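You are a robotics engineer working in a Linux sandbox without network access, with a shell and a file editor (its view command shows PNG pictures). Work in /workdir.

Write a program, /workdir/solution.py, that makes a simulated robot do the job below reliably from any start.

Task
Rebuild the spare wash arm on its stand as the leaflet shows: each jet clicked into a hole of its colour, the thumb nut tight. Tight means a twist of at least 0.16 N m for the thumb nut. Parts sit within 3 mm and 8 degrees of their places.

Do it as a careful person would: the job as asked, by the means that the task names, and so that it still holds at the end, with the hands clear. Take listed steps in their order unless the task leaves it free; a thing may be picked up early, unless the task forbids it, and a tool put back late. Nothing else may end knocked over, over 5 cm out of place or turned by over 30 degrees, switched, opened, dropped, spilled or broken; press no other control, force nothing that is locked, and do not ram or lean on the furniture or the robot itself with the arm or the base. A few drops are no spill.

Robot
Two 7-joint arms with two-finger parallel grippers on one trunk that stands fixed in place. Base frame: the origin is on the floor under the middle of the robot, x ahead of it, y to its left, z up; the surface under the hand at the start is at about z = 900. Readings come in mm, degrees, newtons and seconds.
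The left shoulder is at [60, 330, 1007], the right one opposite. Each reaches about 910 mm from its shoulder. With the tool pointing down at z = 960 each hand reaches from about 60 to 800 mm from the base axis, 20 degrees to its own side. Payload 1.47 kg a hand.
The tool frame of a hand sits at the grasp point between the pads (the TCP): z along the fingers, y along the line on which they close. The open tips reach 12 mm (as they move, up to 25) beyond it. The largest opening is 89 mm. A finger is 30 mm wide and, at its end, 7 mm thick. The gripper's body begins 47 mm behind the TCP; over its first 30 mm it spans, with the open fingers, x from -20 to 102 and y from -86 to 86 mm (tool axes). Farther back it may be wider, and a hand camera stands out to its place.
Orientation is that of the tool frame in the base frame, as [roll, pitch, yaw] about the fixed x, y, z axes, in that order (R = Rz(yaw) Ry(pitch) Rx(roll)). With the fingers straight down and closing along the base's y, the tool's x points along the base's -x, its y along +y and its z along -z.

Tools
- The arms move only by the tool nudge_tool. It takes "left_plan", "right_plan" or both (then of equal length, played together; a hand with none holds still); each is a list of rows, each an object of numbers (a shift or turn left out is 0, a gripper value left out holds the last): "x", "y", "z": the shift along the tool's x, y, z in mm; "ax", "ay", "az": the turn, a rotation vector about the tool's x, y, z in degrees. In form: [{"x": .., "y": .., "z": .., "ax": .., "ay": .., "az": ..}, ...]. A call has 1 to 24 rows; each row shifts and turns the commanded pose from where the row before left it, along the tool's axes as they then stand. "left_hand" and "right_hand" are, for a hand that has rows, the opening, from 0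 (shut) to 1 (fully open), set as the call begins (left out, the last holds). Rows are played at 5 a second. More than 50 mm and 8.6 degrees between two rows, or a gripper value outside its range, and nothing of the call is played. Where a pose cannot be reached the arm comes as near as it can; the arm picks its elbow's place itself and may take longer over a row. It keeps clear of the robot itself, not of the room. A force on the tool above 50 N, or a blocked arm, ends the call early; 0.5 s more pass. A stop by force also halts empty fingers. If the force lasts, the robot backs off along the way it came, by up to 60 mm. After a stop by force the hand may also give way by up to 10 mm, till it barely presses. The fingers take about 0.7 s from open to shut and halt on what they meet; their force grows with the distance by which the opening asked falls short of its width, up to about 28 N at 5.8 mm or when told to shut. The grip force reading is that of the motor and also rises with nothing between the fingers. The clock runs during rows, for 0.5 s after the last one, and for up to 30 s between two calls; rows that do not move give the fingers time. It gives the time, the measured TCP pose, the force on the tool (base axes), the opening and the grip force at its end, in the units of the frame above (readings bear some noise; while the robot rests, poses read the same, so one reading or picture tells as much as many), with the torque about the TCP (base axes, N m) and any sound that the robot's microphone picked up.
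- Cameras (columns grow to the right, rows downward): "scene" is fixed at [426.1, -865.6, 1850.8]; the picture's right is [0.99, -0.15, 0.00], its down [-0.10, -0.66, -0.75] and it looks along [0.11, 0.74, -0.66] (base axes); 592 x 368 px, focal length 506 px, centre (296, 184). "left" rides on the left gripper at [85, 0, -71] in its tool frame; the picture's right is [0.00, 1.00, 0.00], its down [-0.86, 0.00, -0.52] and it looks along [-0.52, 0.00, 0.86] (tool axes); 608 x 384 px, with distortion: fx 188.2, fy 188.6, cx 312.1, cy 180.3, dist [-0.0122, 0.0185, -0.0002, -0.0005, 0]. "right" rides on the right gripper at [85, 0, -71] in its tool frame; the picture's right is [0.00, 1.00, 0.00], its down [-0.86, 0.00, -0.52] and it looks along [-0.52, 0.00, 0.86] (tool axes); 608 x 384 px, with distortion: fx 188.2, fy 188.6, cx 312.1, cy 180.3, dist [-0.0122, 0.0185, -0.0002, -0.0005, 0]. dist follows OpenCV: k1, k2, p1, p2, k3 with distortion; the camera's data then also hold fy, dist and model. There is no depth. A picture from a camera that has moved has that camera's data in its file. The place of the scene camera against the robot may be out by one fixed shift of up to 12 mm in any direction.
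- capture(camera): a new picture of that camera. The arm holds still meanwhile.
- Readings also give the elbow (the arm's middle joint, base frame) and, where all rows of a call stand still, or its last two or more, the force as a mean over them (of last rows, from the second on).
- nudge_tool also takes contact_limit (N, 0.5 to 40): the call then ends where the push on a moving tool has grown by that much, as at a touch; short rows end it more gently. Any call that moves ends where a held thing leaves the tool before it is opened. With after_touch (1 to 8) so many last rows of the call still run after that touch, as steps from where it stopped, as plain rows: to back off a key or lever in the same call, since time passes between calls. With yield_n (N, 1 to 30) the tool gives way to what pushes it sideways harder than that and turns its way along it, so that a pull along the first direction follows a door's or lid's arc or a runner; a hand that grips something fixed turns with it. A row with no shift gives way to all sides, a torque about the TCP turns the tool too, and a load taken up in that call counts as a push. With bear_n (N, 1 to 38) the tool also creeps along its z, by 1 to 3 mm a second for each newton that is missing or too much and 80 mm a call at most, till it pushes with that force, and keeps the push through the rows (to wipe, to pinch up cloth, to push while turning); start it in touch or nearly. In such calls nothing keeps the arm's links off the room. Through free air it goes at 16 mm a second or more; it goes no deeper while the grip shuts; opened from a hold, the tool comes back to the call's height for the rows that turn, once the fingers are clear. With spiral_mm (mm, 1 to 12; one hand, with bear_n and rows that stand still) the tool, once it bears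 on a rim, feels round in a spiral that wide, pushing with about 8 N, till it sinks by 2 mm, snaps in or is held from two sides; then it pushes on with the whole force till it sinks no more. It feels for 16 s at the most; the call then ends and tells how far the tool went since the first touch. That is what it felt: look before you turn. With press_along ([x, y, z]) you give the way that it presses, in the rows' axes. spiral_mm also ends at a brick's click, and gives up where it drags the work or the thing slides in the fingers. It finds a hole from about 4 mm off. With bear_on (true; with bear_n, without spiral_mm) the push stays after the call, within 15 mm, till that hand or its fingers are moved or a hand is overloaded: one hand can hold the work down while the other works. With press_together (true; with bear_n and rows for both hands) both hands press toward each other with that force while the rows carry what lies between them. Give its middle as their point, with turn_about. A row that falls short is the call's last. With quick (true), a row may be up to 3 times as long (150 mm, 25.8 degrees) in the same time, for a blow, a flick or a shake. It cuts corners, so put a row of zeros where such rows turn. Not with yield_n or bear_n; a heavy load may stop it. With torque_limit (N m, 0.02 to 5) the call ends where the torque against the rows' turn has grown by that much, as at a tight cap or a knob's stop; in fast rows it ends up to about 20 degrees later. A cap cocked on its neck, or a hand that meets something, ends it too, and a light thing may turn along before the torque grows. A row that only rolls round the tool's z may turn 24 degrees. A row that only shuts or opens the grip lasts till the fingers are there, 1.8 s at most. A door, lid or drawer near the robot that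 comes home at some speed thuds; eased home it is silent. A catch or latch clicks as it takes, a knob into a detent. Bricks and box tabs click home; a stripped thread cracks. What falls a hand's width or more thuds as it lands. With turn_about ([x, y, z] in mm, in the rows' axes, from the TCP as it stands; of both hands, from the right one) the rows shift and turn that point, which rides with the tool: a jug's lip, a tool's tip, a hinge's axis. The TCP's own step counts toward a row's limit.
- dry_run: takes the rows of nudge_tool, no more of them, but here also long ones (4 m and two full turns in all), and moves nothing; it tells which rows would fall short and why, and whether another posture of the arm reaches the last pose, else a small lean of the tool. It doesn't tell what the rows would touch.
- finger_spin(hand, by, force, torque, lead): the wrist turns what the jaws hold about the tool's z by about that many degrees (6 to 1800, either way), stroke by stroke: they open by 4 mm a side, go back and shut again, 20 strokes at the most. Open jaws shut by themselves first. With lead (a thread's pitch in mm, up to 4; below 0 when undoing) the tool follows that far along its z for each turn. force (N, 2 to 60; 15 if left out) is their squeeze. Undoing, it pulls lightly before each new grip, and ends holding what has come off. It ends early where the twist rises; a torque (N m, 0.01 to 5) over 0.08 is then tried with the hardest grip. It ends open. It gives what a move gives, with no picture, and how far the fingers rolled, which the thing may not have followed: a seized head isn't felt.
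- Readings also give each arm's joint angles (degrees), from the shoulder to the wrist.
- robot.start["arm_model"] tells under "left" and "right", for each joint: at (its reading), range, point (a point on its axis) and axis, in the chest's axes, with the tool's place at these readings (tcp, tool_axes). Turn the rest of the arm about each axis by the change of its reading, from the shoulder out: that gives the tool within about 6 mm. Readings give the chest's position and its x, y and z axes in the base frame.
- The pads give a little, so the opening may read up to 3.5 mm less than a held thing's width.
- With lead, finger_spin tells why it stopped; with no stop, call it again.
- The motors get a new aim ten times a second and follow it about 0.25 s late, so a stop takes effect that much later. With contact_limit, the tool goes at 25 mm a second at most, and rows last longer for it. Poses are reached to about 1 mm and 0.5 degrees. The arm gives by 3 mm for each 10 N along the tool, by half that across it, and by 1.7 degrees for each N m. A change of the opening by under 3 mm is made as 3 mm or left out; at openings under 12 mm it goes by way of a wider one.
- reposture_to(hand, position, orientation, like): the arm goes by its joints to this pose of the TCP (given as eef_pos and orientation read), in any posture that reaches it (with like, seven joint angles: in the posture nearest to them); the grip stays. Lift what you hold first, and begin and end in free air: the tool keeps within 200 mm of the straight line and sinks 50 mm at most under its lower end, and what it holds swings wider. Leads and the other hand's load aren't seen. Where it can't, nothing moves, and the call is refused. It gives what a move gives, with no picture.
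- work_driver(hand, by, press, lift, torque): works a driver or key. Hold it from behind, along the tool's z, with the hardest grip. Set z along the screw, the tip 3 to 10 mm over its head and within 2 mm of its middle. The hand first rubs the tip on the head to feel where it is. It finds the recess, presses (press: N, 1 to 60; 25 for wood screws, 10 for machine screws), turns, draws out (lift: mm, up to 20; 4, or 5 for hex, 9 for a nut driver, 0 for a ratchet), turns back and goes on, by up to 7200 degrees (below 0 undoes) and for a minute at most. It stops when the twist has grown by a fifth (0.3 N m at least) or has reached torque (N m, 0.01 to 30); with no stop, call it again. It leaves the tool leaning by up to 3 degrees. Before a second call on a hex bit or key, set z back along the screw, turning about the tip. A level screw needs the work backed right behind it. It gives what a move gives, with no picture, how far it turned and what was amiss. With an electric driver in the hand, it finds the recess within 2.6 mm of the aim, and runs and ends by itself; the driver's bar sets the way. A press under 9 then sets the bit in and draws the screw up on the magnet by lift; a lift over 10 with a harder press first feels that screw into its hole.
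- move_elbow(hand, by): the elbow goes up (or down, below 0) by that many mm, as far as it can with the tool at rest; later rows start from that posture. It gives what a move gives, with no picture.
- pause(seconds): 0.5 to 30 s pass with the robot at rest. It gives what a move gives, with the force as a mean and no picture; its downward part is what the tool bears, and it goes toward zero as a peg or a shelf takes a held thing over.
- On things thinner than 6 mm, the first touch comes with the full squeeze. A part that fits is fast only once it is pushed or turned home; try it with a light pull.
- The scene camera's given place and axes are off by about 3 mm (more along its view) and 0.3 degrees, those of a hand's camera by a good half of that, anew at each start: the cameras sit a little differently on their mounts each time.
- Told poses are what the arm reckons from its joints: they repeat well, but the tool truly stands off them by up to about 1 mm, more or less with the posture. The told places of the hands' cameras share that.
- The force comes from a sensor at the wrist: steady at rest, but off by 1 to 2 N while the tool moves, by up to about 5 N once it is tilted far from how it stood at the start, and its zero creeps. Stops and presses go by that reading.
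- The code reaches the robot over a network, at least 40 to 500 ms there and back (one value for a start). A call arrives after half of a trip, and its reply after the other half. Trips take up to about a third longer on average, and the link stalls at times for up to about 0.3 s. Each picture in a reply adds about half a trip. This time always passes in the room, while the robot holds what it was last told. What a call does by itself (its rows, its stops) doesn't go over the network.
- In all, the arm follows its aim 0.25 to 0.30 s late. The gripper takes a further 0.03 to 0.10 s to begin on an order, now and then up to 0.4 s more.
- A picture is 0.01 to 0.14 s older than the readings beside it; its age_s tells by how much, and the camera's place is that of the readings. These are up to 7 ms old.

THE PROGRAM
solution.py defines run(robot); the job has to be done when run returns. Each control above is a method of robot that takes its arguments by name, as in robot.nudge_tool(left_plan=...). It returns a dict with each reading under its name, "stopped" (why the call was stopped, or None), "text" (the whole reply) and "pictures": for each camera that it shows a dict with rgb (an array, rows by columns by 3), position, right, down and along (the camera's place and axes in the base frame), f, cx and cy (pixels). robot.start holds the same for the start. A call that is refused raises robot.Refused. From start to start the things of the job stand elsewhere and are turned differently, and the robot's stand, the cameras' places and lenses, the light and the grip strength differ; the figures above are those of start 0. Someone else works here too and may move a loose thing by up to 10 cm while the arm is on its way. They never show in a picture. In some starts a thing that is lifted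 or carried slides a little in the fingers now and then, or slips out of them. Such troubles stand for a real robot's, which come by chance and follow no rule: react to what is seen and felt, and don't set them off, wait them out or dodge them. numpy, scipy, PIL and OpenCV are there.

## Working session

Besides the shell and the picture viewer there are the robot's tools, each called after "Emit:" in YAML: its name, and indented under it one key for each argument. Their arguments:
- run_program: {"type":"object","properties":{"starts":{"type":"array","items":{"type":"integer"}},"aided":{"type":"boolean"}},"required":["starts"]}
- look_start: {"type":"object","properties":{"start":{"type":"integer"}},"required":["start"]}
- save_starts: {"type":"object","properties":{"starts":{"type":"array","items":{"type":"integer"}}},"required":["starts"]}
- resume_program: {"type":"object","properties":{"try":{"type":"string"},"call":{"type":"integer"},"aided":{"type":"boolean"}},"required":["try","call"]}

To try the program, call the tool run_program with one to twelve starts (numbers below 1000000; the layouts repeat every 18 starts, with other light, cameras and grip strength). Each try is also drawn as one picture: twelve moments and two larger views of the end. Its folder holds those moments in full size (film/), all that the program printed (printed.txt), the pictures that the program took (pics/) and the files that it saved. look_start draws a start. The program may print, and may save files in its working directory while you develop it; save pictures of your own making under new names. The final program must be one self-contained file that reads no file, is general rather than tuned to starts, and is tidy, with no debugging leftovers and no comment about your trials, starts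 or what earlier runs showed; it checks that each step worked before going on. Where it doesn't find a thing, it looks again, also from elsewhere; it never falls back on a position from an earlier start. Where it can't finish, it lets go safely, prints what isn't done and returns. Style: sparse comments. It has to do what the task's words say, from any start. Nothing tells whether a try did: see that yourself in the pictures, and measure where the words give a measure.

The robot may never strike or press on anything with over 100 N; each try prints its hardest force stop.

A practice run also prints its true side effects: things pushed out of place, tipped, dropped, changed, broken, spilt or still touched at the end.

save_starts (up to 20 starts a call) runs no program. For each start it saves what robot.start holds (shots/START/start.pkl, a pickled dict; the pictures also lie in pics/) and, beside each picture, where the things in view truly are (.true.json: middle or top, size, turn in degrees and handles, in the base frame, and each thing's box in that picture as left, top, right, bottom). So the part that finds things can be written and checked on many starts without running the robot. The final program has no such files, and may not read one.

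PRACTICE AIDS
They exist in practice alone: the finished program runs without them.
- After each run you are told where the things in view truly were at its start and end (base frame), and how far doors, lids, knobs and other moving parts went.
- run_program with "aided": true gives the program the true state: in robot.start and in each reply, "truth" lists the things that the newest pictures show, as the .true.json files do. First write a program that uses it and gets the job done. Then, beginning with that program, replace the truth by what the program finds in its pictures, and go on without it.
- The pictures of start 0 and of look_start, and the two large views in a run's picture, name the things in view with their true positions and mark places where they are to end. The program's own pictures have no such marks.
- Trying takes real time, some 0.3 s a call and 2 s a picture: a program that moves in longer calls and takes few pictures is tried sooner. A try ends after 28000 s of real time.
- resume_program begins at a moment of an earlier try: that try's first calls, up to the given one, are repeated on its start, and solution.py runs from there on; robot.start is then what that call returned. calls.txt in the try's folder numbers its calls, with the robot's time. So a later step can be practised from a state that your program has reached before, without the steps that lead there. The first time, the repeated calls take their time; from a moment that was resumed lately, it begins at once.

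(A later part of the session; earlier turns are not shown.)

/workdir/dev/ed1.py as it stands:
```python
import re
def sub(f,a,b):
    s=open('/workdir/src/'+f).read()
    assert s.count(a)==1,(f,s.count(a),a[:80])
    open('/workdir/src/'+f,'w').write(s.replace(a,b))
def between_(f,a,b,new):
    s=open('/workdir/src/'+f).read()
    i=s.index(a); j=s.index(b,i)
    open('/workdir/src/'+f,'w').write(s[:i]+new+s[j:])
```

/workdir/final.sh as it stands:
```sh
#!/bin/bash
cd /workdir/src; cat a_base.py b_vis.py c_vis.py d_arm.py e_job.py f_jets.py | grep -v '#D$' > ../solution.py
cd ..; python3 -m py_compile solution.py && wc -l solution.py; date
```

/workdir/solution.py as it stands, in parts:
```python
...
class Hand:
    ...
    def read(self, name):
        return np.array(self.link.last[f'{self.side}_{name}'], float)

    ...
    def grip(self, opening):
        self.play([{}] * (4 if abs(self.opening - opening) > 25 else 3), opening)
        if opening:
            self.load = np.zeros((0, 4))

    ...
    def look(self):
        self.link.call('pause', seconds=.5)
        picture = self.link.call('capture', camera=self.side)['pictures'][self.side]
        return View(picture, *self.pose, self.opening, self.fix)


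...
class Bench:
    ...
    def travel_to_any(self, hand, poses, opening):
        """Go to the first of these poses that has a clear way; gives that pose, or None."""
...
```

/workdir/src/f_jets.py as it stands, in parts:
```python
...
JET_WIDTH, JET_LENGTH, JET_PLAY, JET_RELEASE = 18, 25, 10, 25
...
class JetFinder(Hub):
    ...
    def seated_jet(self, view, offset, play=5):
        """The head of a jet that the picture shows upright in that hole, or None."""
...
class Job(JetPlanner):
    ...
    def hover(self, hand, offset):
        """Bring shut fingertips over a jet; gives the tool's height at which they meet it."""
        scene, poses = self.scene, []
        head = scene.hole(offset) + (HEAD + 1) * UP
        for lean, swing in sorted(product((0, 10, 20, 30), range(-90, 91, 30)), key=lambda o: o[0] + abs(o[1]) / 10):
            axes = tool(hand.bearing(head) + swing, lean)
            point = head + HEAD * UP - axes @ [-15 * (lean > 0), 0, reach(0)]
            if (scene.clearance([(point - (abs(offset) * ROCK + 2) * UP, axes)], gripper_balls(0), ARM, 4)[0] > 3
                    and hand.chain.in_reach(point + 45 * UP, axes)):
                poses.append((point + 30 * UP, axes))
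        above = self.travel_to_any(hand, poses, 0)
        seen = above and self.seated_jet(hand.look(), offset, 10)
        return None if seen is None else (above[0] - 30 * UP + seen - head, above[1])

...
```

```bash
cd /workdir && cat > /tmp/e.py <<'E'
exec(open('/workdir/dev/ed1.py').read())
sub('f_jets.py', '''        above = self.travel_to_any(hand, poses, 0)
        seen = above and self.seated_jet(hand.look(), offset, 10)
''', '''        above = self.travel_to_any(hand, poses, JET_RELEASE)
        seen = above and self.seated_jet(hand.look(), offset, 10)
        hand.grip(0)
''')
sub('f_jets.py', '''"""Bring shut fingertips over a jet; gives the tool's height at which they meet it."""''', '''"""Sight a jet between the fingers and shut them over it; gives the pose at which they meet it, or None."""''')
E
python3 /tmp/e.py; ./final.sh; python3 dev/lint.py; awk 'length>120' solution.py; cp solution.py final_v4.py; diff final_v3.py solution.py; grep -n '#' solution.py; grep -n "open(\|print(\|import " solution.py
```

```text
2073 solution.py
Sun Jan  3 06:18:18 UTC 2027
attrs never read set()
1981c1981
<         """Bring shut fingertips over a jet; gives the tool's height at which they meet it."""
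---
>         """Sight a jet between the fingers and shut them over it; gives the pose at which they meet it, or None."""
1990c1990
<         above = self.travel_to_any(hand, poses, 0)
---
>         above = self.travel_to_any(hand, poses, JET_RELEASE)
1991a1992
>         hand.grip(0)
12:# Lengths are in mm, angles in degrees; heights of parts count from the table.
27:# A jet is two convex bodies, each a list of (offset from the head's centre toward the tip, radius).
1386:        # The held wash arm would hide the stand from straight above.
2009:            # A jet that is down and bears the whole push time after time is home, even unheard.
2:from collections import namedtuple
3:from contextlib import suppress
4:from heapq import heappop, heappush
5:from itertools import islice, product
7:import cv2
8:import numpy as np
9:from scipy.optimize import least_squares, minimize
10:from scipy.spatial.transform import Rotation
2068:        print(f'Stopped, as {trouble}. Not done: {", ".join(job.left_to_do())}.')
2073:            print(f'The {hand.side} hand is not parked: {trouble}.')
```

Emit:
run_program:
  starts: [242,243,244,245,246,247,248,249,250,251,252,253]

```text
start 242: the program ran to its end; ended at 1053 s after 647 calls; force stops 0; side effects: none; picture: runs/036_start242/film.png
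truly, at the start (base frame, mm): spindle stand middle [591.0, 23.0, 959.0], turned -93.0 degrees; bearing ring middle [569.0, 166.0, 906.0], turned -145.0 degrees; spare wash arm middle [440.0, 16.0, 913.0], turned -90.0 degrees; hub bush middle [655.0, 285.0, 920.0], turned -87.0 degrees; rinse rose middle [651.0, 363.0, 911.0], turned -87.0 degrees; thumb nut middle [561.0, 360.0, 913.0], turned -87.0 degrees; spray jet middle [558.0, -298.0, 920.0], turned -90.0 degrees; spray jet middle [614.0, -166.0, 909.0], turned -92.0 degrees; spray jet middle [485.0, -129.0, 909.0], turned 128.0 degrees; spray jet middle [603.0, -298.0, 920.0], turned -90.0 degrees; spray jet middle [648.0, -242.0, 920.0], turned -90.0 degrees; spray jet middle [513.0, -298.0, 920.0], turned -90.0 degrees; spray jet middle [648.0, -298.0, 920.0], turned -90.0 degrees; spray jet middle [559.0, -179.0, 909.0], turned 113.0 degrees; jet tray middle [580.0, -270.0, 910.0], turned -90.0 degrees
truly, at the end (base frame, mm): spindle stand middle [591.0, 23.0, 959.0], turned -94.0 degrees; spare wash arm middle [591.0, 24.0, 965.0], turned -59.0 degrees; rinse rose middle [592.0, 24.0, 997.0], turned -74.0 degrees; thumb nut middle [591.0, 24.0, 1014.0], turned -117.0 degrees; spray jet middle [563.0, 71.0, 975.0], turned -58.0 degrees; spray jet middle [640.0, -58.0, 975.0], turned -86.0 degrees; spray jet middle [660.0, -92.0, 975.0], turned 152.0 degrees; spray jet middle [502.0, 174.0, 975.0], turned -60.0 degrees; spray jet middle [543.0, 106.0, 975.0], turned -72.0 degrees; spray jet middle [620.0, -23.0, 975.0], turned -63.0 degrees; spray jet middle [522.0, 140.0, 975.0], turned -74.0 degrees; spray jet middle [681.0, -127.0, 975.0], turned -75.0 degrees; hub parts tray middle [608.0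, 322.0, 911.0], turned -87.0 degrees; jet tray middle [580.0, -270.0, 910.0], turned -90.0 degrees

start 243: the program ran to its end; ended at 1051 s after 664 calls; force stops 0; side effects: none; picture: runs/036_start243/film.png
truly, at the start (base frame, mm): spindle stand middle [647.0, 41.0, 959.0], turned -90.0 degrees; bearing ring middle [618.0, 190.0, 906.0], turned -152.0 degrees; spare wash arm middle [526.0, 168.0, 913.0], turned -90.0 degrees; hub bush middle [744.0, 295.0, 920.0], turned -95.0 degrees; rinse rose middle [751.0, 373.0, 911.0], turned -95.0 degrees; thumb nut middle [661.0, 382.0, 913.0], turned -95.0 degrees; spray jet middle [658.0, -298.0, 921.0], turned -90.0 degrees; spray jet middle [703.0, -242.0, 921.0], turned -90.0 degrees; spray jet middle [586.0, -187.0, 909.0], turned -62.0 degrees; spray jet middle [703.0, -298.0, 921.0], turned -90.0 degrees; spray jet middle [748.0, -242.0, 921.0], turned -90.0 degrees; spray jet middle [613.0, -298.0, 921.0], turned -90.0 degrees; spray jet middle [748.0, -298.0, 921.0], turned -90.0 degrees; spray jet middle [643.0, -188.0, 909.0], turned -32.0 degrees
truly, at the end (base frame, mm): spindle stand middle [647.0, 41.0, 959.0], turned -90.0 degrees; bearing ring middle [648.0, 42.0, 946.0], turned -162.0 degrees; spare wash arm middle [647.0, 42.0, 965.0], turned -70.0 degrees; hub bush middle [647.0, 42.0, 974.0], turned -122.0 degrees; rinse rose middle [647.0, 42.0, 997.0], turned -173.0 degrees; thumb nut middle [647.0, 42.0, 1014.0], turned -127.0 degrees; spray jet middle [667.0, -10.0, 975.0], turned -69.0 degrees; spray jet middle [628.0, 93.0, 975.0], turned -84.0 degrees; spray jet middle [695.0, -85.0, 975.0], turned -106.0 degrees; spray jet middle [586.0, 206.0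, 975.0], turned -70.0 degrees; spray jet middle [614.0, 131.0, 975.0], turned -69.0 degrees; spray jet middle [681.0, -47.0, 975.0], turned -70.0 degrees; spray jet middle [600.0, 168.0, 975.0], turned -70.0 degrees; spray jet middle [709.0, -122.0, 975.0], turned -69.0 degrees
truly, parts that move: label drawer slides from 0 (shut) to 240 (open) mm: 0 at the start, 0 to 0 on the way, 0 at the end

start 244: the program ran to its end; ended at 1437 s after 844 calls; force stops 0; side effects: none; picture: runs/036_start244/film.png
truly, at the start (base frame, mm): spindle stand middle [640.0, 80.0, 959.0], turned -90.0 degrees; bearing ring middle [624.0, 258.0, 906.0], turned 101.0 degrees; spare wash arm middle [478.0, 92.0, 913.0], turned -85.0 degrees; hub bush middle [659.0, 357.0, 920.0], turned -89.0 degrees; rinse rose middle [658.0, 435.0, 911.0], turned -89.0 degrees; thumb nut middle [568.0, 435.0, 913.0], turned -89.0 degrees; spray jet middle [619.0, -255.0, 920.0], turned -87.0 degrees; spray jet middle [627.0, -135.0, 909.0], turned 12.0 degrees; spray jet middle [574.0, -144.0, 909.0], turned 128.0 degrees; spray jet middle [664.0, -253.0, 920.0], turned -87.0 degrees; spray jet middle [706.0, -195.0, 920.0], turned -87.0 degrees; spray jet middle [574.0, -257.0, 920.0], turned -87.0 degrees; spray jet middle [709.0, -251.0, 920.0], turned -87.0 degrees; spray jet middle [519.0, -156.0, 909.0], turned -165.0 degrees; jet tray middle [640.0, -226.0, 910.0], turned -87.0 degrees; label drawer middle [351.0, 0.0, 771.0], slid to 0.0 (shut 0.0, open 240.0)
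truly, at the end (base frame, mm): spindle stand middle [641.0, 80.0, 959.0], turned -90.0 degrees; bearing ring middle [641.0, 81.0, 946.0], turned 76.0 degrees; spare wash arm middle [641.0, 81.0, 965.0], turned -84.0 degrees; hub bush middle [641.0, 81.0, 974.0], turned -130.0 degrees; rinse rose middle [641.0, 81.0, 997.0], turned -170.0 degrees; thumb nut middle [641.0, 81.0, 1014.0], turned -125.0 degrees; spray jet middle [647.0, 26.0, 975.0], turned -98.0 degrees; spray jet middle [631.0, 175.0, 975.0], turned -36.0 degrees; spray jet middle [656.0, -53.0, 975.0], turned 122.0 degrees; spray jet middle [623.0, 255.0, 975.0], turned -67.0 degrees; spray jet middle [635.0, 136.0, 975.0], turned -95.0 degrees; spray jet middle [651.0, -13.0, 975.0], turned -99.0 degrees; spray jet middle [627.0, 215.0, 975.0], turned -19.0 degrees; spray jet middle [660.0, -93.0, 975.0], turned -32.0 degrees; hub parts tray middle [613.0, 396.0, 911.0], turned -89.0 degrees
truly, parts that move: label drawer slides from 0 (shut) to 240 (open) mm: 0 at the start, 0 to 0 on the way, 0 at the end; scoop drawer slides from 0 (shut) to 240 (open) mm: 0 at the start, 0 to 0 on the way, 0 at the end

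start 245: the program ran to its end; ended at 1056 s after 660 calls; force stops 0; side effects: none; picture: runs/036_start245/film.png
truly, at the start (base frame, mm): spindle stand middle [569.0, 2.0, 959.0], turned -176.0 degrees; bearing ring middle [541.0, 186.0, 906.0], turned 47.0 degrees; spare wash arm middle [433.0, 150.0, 913.0], turned -93.0 degrees; hub bush middle [648.0, 316.0, 920.0], turned -79.0 degrees; rinse rose middle [633.0, 392.0, 911.0], turned -79.0 degrees; thumb nut middle [545.0, 377.0, 913.0], turned -79.0 degrees; spray jet middle [555.0, -298.0, 920.0], turned -92.0 degrees; spray jet middle [602.0, -244.0, 920.0], turned -92.0 degrees; spray jet middle [467.0, -247.0, 914.0], turned 173.0 degrees; spray jet middle [600.0, -300.0, 920.0], turned -92.0 degrees; spray jet middle [647.0, -245.0, 920.0], turned -92.0 degrees; spray jet middle [510.0, -296.0, 920.0], turned -92.0 degrees; spray jet middle [645.0, -301.0, 920.0], turned -92.0 degrees; spray jet middle [492.0, -127.0, 909.0], turned -163.0 degrees; jet tray middle [579.0, -271.0, 910.0], turned -92.0 degrees
truly, at the end (base frame, mm): spindle stand middle [569.0, 2.0, 959.0], turned -176.0 degrees; bearing ring middle [571.0, 2.0, 946.0], turned 33.0 degrees; spare wash arm middle [571.0, 2.0, 965.0], turned -79.0 degrees; hub bush middle [570.0, 2.0, 974.0], turned -109.0 degrees; rinse rose middle [570.0, 2.0, 997.0], turned -74.0 degrees; thumb nut middle [570.0, 2.0, 1014.0], turned -112.0 degrees; spray jet middle [582.0, -52.0, 975.0], turned -84.0 degrees; spray jet middle [560.0, 56.0, 975.0], turned -91.0 degrees; spray jet middle [597.0, -130.0, 975.0], turned -122.0 degrees; spray jet middle [536.0, 173.0, 975.0], turned -81.0 degrees; spray jet middle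 [552.0, 95.0, 975.0], turned -93.0 degrees; spray jet middle [590.0, -91.0, 975.0], turned -82.0 degrees; spray jet middle [544.0, 134.0, 975.0], turned -83.0 degrees; spray jet middle [605.0, -170.0, 975.0], turned 179.0 degrees; hub parts tray middle [596.0, 347.0, 911.0], turned -79.0 degrees; jet tray middle [579.0, -271.0, 910.0], turned -92.0 degrees

start 246: the program ran to its end; ended at 1135 s after 690 calls; force stops 0; side effects: none; picture: runs/036_start246/film.png
truly, at the start (base frame, mm): spindle stand middle [587.0, 55.0, 959.0], turned 75.0 degrees; bearing ring middle [596.0, 198.0, 906.0], turned -104.0 degrees; spare wash arm middle [436.0, 21.0, 913.0], turned 86.0 degrees; hub bush middle [640.0, 304.0, 920.0], turned -93.0 degrees; rinse rose middle [644.0, 382.0, 911.0], turned -93.0 degrees; thumb nut middle [554.0, 388.0, 913.0], turned -93.0 degrees; spray jet middle [552.0, -299.0, 921.0], turned -87.0 degrees; spray jet middle [609.0, -126.0, 909.0], turned -128.0 degrees; spray jet middle [557.0, -131.0, 909.0], turned 98.0 degrees; spray jet middle [597.0, -297.0, 921.0], turned -87.0 degrees; spray jet middle [640.0, -239.0, 921.0], turned -87.0 degrees; spray jet middle [507.0, -301.0, 921.0], turned -87.0 degrees; spray jet middle [642.0, -295.0, 921.0], turned -87.0 degrees; spray jet middle [599.0, -184.0, 909.0], turned 56.0 degrees; jet tray middle [573.0, -270.0, 910.0], turned -87.0 degrees; hub parts tray middle [597.0, 346.0, 911.0], turned -93.0 degrees
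truly, at the end (base frame, mm): spindle stand middle [588.0, 55.0, 959.0], turned 75.0 degrees; spare wash arm middle [588.0, 54.0, 965.0], turned 118.0 degrees; hub bush middle [588.0, 54.0, 974.0], turned -119.0 degrees; rinse rose middle [588.0, 54.0, 997.0], turned -157.0 degrees; thumb nut middle [587.0, 54.0, 1014.0], turned -127.0 degrees; spray jet middle [614.0, 5.0, 975.0], turned -61.0 degrees; spray jet middle [632.0, -30.0, 975.0], turned -92.0 degrees; spray jet middle [651.0, -66.0, 975.0], turned -119.0 degrees; spray jet middle [506.0, 208.0, 975.0], turned -59.0 degrees; spray jet middle [543.0, 138.0, 975.0], turned -74.0 degrees; spray jet middle [562.0, 102.0, 975.0], turned -58.0 degrees; spray jet middle [525.0, 173.0, 975.0], turned -59.0 degrees; spray jet middle [670.0, -101.0, 975.0], turned 134.0 degrees; hub parts tray middle [597.0, 346.0, 911.0], turned -93.0 degrees; jet tray middle [574.0, -270.0, 910.0], turned -88.0 degrees

start 247: the program ran to its end; ended at 1132 s after 715 calls; force stops 0; side effects: none; picture: runs/036_start247/film.png
truly, at the start (base frame, mm): spindle stand middle [635.0, 24.0, 959.0], turned -86.0 degrees; bearing ring middle [595.0, 171.0, 906.0], turned -44.0 degrees; spare wash arm middle [476.0, 36.0, 913.0], turned -103.0 degrees; hub bush middle [679.0, 314.0, 920.0], turned -85.0 degrees; rinse rose middle [673.0, 392.0, 911.0], turned -85.0 degrees; thumb nut middle [583.0, 386.0, 913.0], turned -85.0 degrees; spray jet middle [608.0, -298.0, 921.0], turned -90.0 degrees; spray jet middle [646.0, -185.0, 909.0], turned 167.0 degrees; spray jet middle [671.0, -146.0, 909.0], turned -146.0 degrees; spray jet middle [653.0, -298.0, 921.0], turned -90.0 degrees; spray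 jet middle [698.0, -242.0, 921.0], turned -90.0 degrees; spray jet middle [563.0, -298.0, 921.0], turned -90.0 degrees; spray jet middle [698.0, -298.0, 921.0], turned -90.0 degrees; spray jet middle [607.0, -137.0, 909.0], turned -164.0 degrees; jet tray middle [630.0, -270.0, 910.0], turned -90.0 degrees; hub parts tray middle [631.0, 350.0, 911.0], turned -85.0 degrees
truly, at the end (base frame, mm): spindle stand middle [636.0, 24.0, 959.0], turned -86.0 degrees; bearing ring middle [636.0, 24.0, 946.0], turned -56.0 degrees; spare wash arm middle [636.0, 24.0, 965.0], turned -63.0 degrees; hub bush middle [636.0, 24.0, 974.0], turned -114.0 degrees; rinse rose middle [636.0, 24.0, 997.0], turned -167.0 degrees; thumb nut middle [636.0, 25.0, 1014.0], turned -119.0 degrees; spray jet middle [611.0, 73.0, 975.0], turned -62.0 degrees; spray jet middle [679.0, -61.0, 975.0], turned -162.0 degrees; spray jet middle [697.0, -96.0, 975.0], turned -107.0 degrees; spray jet middle [556.0, 180.0, 975.0], turned -62.0 degrees; spray jet middle [593.0, 108.0, 975.0], turned -77.0 degrees; spray jet middle [661.0, -25.0, 975.0], turned -64.0 degrees; spray jet middle [575.0, 144.0, 975.0], turned -63.0 degrees; spray jet middle [715.0, -132.0, 975.0], turned -91.0 degrees; hub parts tray middle [631.0, 350.0, 911.0], turned -85.0 degrees; jet tray middle [630.0, -270.0, 910.0], turned -90.0 degrees

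start 248: the program ran to its end; ended at 1143 s after 795 calls; force stops 0; side effects: none; picture: runs/036_start248/film.png
truly, at the start (base frame, mm): spindle stand middle [592.0, 21.0, 959.0], turned -81.0 degrees; bearing ring middle [538.0, 300.0, 910.0], turned -95.0 degrees; spare wash arm middle [428.0, 75.0, 913.0], turned -93.0 degrees; hub bush middle [628.0, 292.0, 920.0], turned -95.0 degrees; rinse rose middle [634.0, 370.0, 911.0], turned -95.0 degrees; thumb nut middle [545.0, 379.0, 913.0], turned -95.0 degrees; spray jet middle [558.0, -298.0, 920.0], turned -90.0 degrees; spray jet middle [617.0, -151.0, 909.0], turned -59.0 degrees; spray jet middle [468.0, -219.0, 909.0], turned -32.0 degrees; spray jet middle [603.0, -298.0, 920.0], turned -90.0 degrees; spray jet middle [648.0, -242.0, 920.0], turned -90.0 degrees; spray jet middle [513.0, -298.0, 920.0], turned -90.0 degrees; spray jet middle [648.0, -298.0, 920.0], turned -90.0 degrees; spray jet middle [522.0, -183.0, 909.0], turned -166.0 degrees; jet tray middle [580.0, -270.0, 910.0], turned -90.0 degrees; hub parts tray middle [586.0, 336.0, 911.0], turned -95.0 degrees
truly, at the end (base frame, mm): spindle stand middle [593.0, 21.0, 959.0], turned -81.0 degrees; bearing ring middle [593.0, 21.0, 946.0], turned -128.0 degrees; spare wash arm middle [593.0, 22.0, 965.0], turned -93.0 degrees; hub bush middle [593.0, 22.0, 974.0], turned -153.0 degrees; rinse rose middle [593.0, 22.0, 997.0], turned 166.0 degrees; thumb nut middle [593.0, 21.0, 1014.0], turned -132.0 degrees; spray jet middle [596.0, 77.0, 975.0], turned -91.0 degrees; spray jet middle [589.0, -73.0, 975.0], turned -65.0 degrees; spray jet middle [587.0, -113.0, 975.0], turned -109.0 degrees;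 spray jet middle [601.0, 197.0, 975.0], turned -77.0 degrees; spray jet middle [598.0, 117.0, 975.0], turned -107.0 degrees; spray jet middle [591.0, -33.0, 975.0], turned -21.0 degrees; spray jet middle [600.0, 157.0, 975.0], turned -93.0 degrees; spray jet middle [585.0, -153.0, 975.0], turned 117.0 degrees; hub parts tray middle [586.0, 336.0, 911.0], turned -95.0 degrees; jet tray middle [580.0, -270.0, 910.0], turned -90.0 degrees

start 249: the program ran to its end; ended at 1017 s after 650 calls; force stops 0; side effects: none; picture: runs/036_start249/film.png
truly, at the start (base frame, mm): spindle stand middle [640.0, 118.0, 959.0], turned -3.0 degrees; bearing ring middle [605.0, 353.0, 910.0], turned -94.0 degrees; spare wash arm middle [474.0, 134.0, 913.0], turned -90.0 degrees; hub bush middle [695.0, 346.0, 920.0], turned -94.0 degrees; rinse rose middle [700.0, 424.0, 911.0], turned -94.0 degrees; thumb nut middle [610.0, 433.0, 913.0], turned -94.0 degrees; spray jet middle [608.0, -248.0, 920.0], turned -90.0 degrees; spray jet middle [616.0, -124.0, 909.0], turned -4.0 degrees; spray jet middle [572.0, -91.0, 909.0], turned 77.0 degrees; spray jet middle [653.0, -248.0, 920.0], turned -90.0 degrees; spray jet middle [698.0, -192.0, 920.0], turned -90.0 degrees; spray jet middle [563.0, -248.0, 920.0], turned -90.0 degrees; spray jet middle [698.0, -248.0, 920.0], turned -90.0 degrees; spray jet middle [523.0, -187.0, 909.0], turned -89.0 degrees; jet tray middle [630.0, -220.0, 910.0], turned -90.0 degrees
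truly, at the end (base frame, mm): spindle stand middle [640.0, 118.0, 959.0], turned -3.0 degrees; bearing ring middle [640.0, 118.0, 946.0], turned -117.0 degrees; spare wash arm middle [640.0, 118.0, 965.0], turned -74.0 degrees; hub bush middle [640.0, 118.0, 974.0], turned -115.0 degrees; rinse rose middle [640.0, 118.0, 997.0], turned -153.0 degrees; thumb nut middle [640.0, 118.0, 1014.0], turned -119.0 degrees; spray jet middle [625.0, 171.0, 975.0], turned -88.0 degrees; spray jet middle [666.0, 27.0, 975.0], turned 175.0 degrees; spray jet middle [677.0, -12.0, 975.0], turned -117.0 degrees; spray jet middle [591.0, 286.0, 975.0], turned -90.0 degrees; spray jet middle [614.0, 209.0, 975.0], turned -89.0 degrees; spray jet middle [655.0, 65.0, 975.0], turned -90.0 degrees; spray jet middle [602.0, 248.0, 975.0], turned -75.0 degrees; spray jet middle [688.0, -50.0, 975.0], turned -127.0 degrees; hub parts tray middle [653.0, 389.0, 911.0], turned -94.0 degrees

start 250: the program ran to its end; ended at 1014 s after 698 calls; force stops 0; side effects: none; picture: runs/036_start250/film.png
truly, at the start (base frame, mm): spindle stand middle [594.0, 50.0, 959.0], turned -35.0 degrees; bearing ring middle [531.0, 337.0, 910.0], turned 154.0 degrees; spare wash arm middle [517.0, 224.0, 913.0], turned -10.0 degrees; hub bush middle [617.0, 362.0, 920.0], turned -86.0 degrees; rinse rose middle [611.0, 440.0, 911.0], turned -86.0 degrees; thumb nut middle [521.0, 436.0, 913.0], turned -86.0 degrees; spray jet middle [608.0, -248.0, 920.0], turned -90.0 degrees; spray jet middle [521.0, -135.0, 909.0], turned -59.0 degrees; spray jet middle [640.0, -80.0, 909.0], turned -33.0 degrees; spray jet middle [653.0, -248.0, 920.0], turned -90.0 degrees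; spray jet middle [698.0, -192.0, 920.0], turned -90.0 degrees; spray jet middle [563.0, -248.0, 920.0], turned -90.0 degrees; spray jet middle [698.0, -248.0, 920.0], turned -90.0 degrees; spray jet middle [598.0, -123.0, 909.0], turned 71.0 degrees; jet tray middle [630.0, -220.0, 910.0], turned -90.0 degrees
truly, at the end (base frame, mm): spindle stand middle [594.0, 49.0, 959.0], turned -35.0 degrees; bearing ring middle [594.0, 50.0, 946.0], turned -145.0 degrees; spare wash arm middle [594.0, 50.0, 965.0], turned -111.0 degrees; hub bush middle [594.0, 50.0, 974.0], turned -168.0 degrees; rinse rose middle [594.0, 50.0, 997.0], turned 155.0 degrees; thumb nut middle [594.0, 50.0, 1014.0], turned 66.0 degrees; spray jet middle [614.0, 102.0, 975.0], turned -125.0 degrees; spray jet middle [560.0, -38.0, 975.0], turned -160.0 degrees; spray jet middle [545.0, -76.0, 975.0], turned 173.0 degrees; spray jet middle [658.0, 213.0, 975.0], turned -82.0 degrees; spray jet middle [629.0, 139.0, 975.0], turned -124.0 degrees; spray jet middle [574.0, -1.0, 975.0], turned -127.0 degrees; spray jet middle [643.0, 176.0, 975.0], turned -64.0 degrees; spray jet middle [531.0, -113.0, 975.0], turned -179.0 degrees; hub parts tray middle [569.0, 399.0, 911.0], turned -86.0 degrees

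start 251: the program ran to its end; ended at 999 s after 698 calls; force stops 0; side effects: none; picture: runs/036_start251/film.png
truly, at the start (base frame, mm): spindle stand middle [590.0, 30.0, 959.0], turned -90.0 degrees; bearing ring middle [562.0, 156.0, 906.0], turned -58.0 degrees; spare wash arm middle [450.0, 32.0, 913.0], turned -85.0 degrees; hub bush middle [666.0, 273.0, 920.0], turned -98.0 degrees; rinse rose middle [678.0, 350.0, 911.0], turned -98.0 degrees; thumb nut middle [589.0, 365.0, 913.0], turned -98.0 degrees; spray jet middle [558.0, -298.0, 921.0], turned -90.0 degrees; spray jet middle [530.0, -149.0, 909.0], turned -170.0 degrees; spray jet middle [570.0, -175.0, 909.0], turned -86.0 degrees; spray jet middle [603.0, -298.0, 921.0], turned -90.0 degrees; spray jet middle [648.0, -242.0, 921.0], turned -90.0 degrees; spray jet middle [513.0, -298.0, 921.0], turned -90.0 degrees; spray jet middle [648.0, -298.0, 921.0], turned -90.0 degrees; spray jet middle [489.0, -190.0, 909.0], turned 47.0 degrees; hub parts tray middle [628.0, 319.0, 911.0], turned -98.0 degrees; jet tray middle [580.0, -270.0, 910.0], turned -90.0 degrees
truly, at the end (base frame, mm): spindle stand middle [590.0, 30.0, 959.0], turned -90.0 degrees; spare wash arm middle [591.0, 31.0, 965.0], turned -65.0 degrees; hub bush middle [591.0, 31.0, 974.0], turned -121.0 degrees; rinse rose middle [591.0, 31.0, 997.0], turned -174.0 degrees; thumb nut middle [590.0, 31.0, 1014.0], turned -126.0 degrees; spray jet middle [568.0, 81.0, 975.0], turned -63.0 degrees; spray jet middle [632.0, -55.0, 975.0], turned -111.0 degrees; spray jet middle [649.0, -91.0, 975.0], turned -109.0 degrees; spray jet middle [516.0, 189.0, 975.0], turned -85.0 degrees; spray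 jet middle [550.0, 117.0, 975.0], turned -78.0 degrees; spray jet middle [615.0, -19.0, 975.0], turned -66.0 degrees; spray jet middle [533.0, 153.0, 975.0], turned -65.0 degrees; spray jet middle [666.0, -127.0, 975.0], turned -113.0 degrees; jet tray middle [580.0, -270.0, 910.0], turned -90.0 degrees; hub parts tray middle [628.0, 319.0, 911.0], turned -98.0 degrees

start 252: the program ran to its end; ended at 1423 s after 825 calls; force stops 0; side effects: none; picture: runs/036_start252/film.png
truly, at the start (base frame, mm): spindle stand middle [640.0, 106.0, 959.0], turned -87.0 degrees; bearing ring middle [589.0, 250.0, 906.0], turned 27.0 degrees; spare wash arm middle [495.0, 82.0, 913.0], turned -87.0 degrees; hub bush middle [675.0, 350.0, 920.0], turned -90.0 degrees; rinse rose middle [675.0, 428.0, 911.0], turned -90.0 degrees; thumb nut middle [585.0, 430.0, 913.0], turned -90.0 degrees; spray jet middle [607.0, -246.0, 920.0], turned -91.0 degrees; spray jet middle [585.0, -89.0, 909.0], turned -143.0 degrees; spray jet middle [593.0, -124.0, 909.0], turned 97.0 degrees; spray jet middle [652.0, -247.0, 920.0], turned -91.0 degrees; spray jet middle [699.0, -192.0, 920.0], turned -91.0 degrees; spray jet middle [562.0, -245.0, 920.0], turned -91.0 degrees; spray jet middle [697.0, -248.0, 920.0], turned -91.0 degrees; spray jet middle [642.0, -136.0, 909.0], turned -28.0 degrees; jet tray middle [631.0, -218.0, 910.0], turned -91.0 degrees; hub parts tray middle [630.0, 390.0, 911.0], turned -90.0 degrees
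truly, at the end (base frame, mm): spindle stand middle [601.0, 39.0, 959.0], turned -90.0 degrees; bearing ring middle [601.0, 40.0, 946.0], turned 4.0 degrees; spare wash arm middle [601.0, 40.0, 965.0], turned -110.0 degrees; hub bush middle [601.0, 40.0, 974.0], turned -170.0 degrees; rinse rose middle [601.0, 40.0, 997.0], turned 154.0 degrees; thumb nut middle [601.0, 40.0, 1014.0], turned -130.0 degrees; spray jet middle [620.0, 91.0, 975.0], turned -123.0 degrees; spray jet middle [568.0, -50.0, 975.0], turned -169.0 degrees; spray jet middle [555.0, -87.0, 975.0], turned 88.0 degrees; spray jet middle [661.0, 204.0, 975.0], turned -82.0 degrees; spray jet middle [633.0, 129.0, 975.0], turned -124.0 degrees; spray jet middle [582.0, -12.0, 975.0], turned -126.0 degrees; spray jet middle [647.0, 166.0, 975.0], turned -112.0 degrees; spray jet middle [541.0, -125.0, 975.0], turned 25.0 degrees; hub parts tray middle [630.0, 390.0, 911.0], turned -90.0 degrees

start 253: the program ran to its end; ended at 985 s after 645 calls; force stops 0; side effects: none; picture: runs/036_start253/film.png
truly, at the start (base frame, mm): spindle stand middle [589.0, 97.0, 959.0], turned -85.0 degrees; bearing ring middle [561.0, 301.0, 906.0], turned -168.0 degrees; spare wash arm middle [449.0, 135.0, 913.0], turned -97.0 degrees; hub bush middle [621.0, 406.0, 920.0], turned -91.0 degrees; rinse rose middle [622.0, 484.0, 911.0], turned -91.0 degrees; thumb nut middle [532.0, 487.0, 913.0], turned -91.0 degrees; spray jet middle [562.0, -199.0, 920.0], turned -87.0 degrees; spray jet middle [604.0, -141.0, 920.0], turned -87.0 degrees; spray jet middle [563.0, -35.0, 909.0], turned -165.0 degrees; spray jet middle [607.0, -197.0, 920.0], turned -87.0 degrees; spray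 jet middle [649.0, -138.0, 920.0], turned -87.0 degrees; spray jet middle [517.0, -202.0, 920.0], turned -87.0 degrees; spray jet middle [652.0, -194.0, 920.0], turned -87.0 degrees; spray jet middle [486.0, -91.0, 912.0], turned 32.0 degrees; jet tray middle [583.0, -170.0, 910.0], turned -87.0 degrees
truly, at the end (base frame, mm): spindle stand middle [590.0, 97.0, 959.0], turned -85.0 degrees; bearing ring middle [590.0, 98.0, 946.0], turned 172.0 degrees; spare wash arm middle [590.0, 97.0, 965.0], turned -61.0 degrees; hub bush middle [590.0, 97.0, 974.0], turned -124.0 degrees; rinse rose middle [590.0, 97.0, 997.0], turned -162.0 degrees; thumb nut middle [590.0, 98.0, 1014.0], turned -116.0 degrees; spray jet middle [617.0, 49.0, 975.0], turned -73.0 degrees; spray jet middle [564.0, 145.0, 975.0], turned -72.0 degrees; spray jet middle [656.0, -21.0, 975.0], turned -117.0 degrees; spray jet middle [506.0, 251.0, 975.0], turned -57.0 degrees; spray jet middle [544.0, 180.0, 975.0], turned -73.0 degrees; spray jet middle [636.0, 14.0, 975.0], turned -73.0 degrees; spray jet middle [525.0, 215.0, 975.0], turned -77.0 degrees; spray jet middle [675.0, -56.0, 975.0], turned -59.0 degrees; hub parts tray middle [577.0, 447.0, 911.0], turned -91.0 degrees
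```

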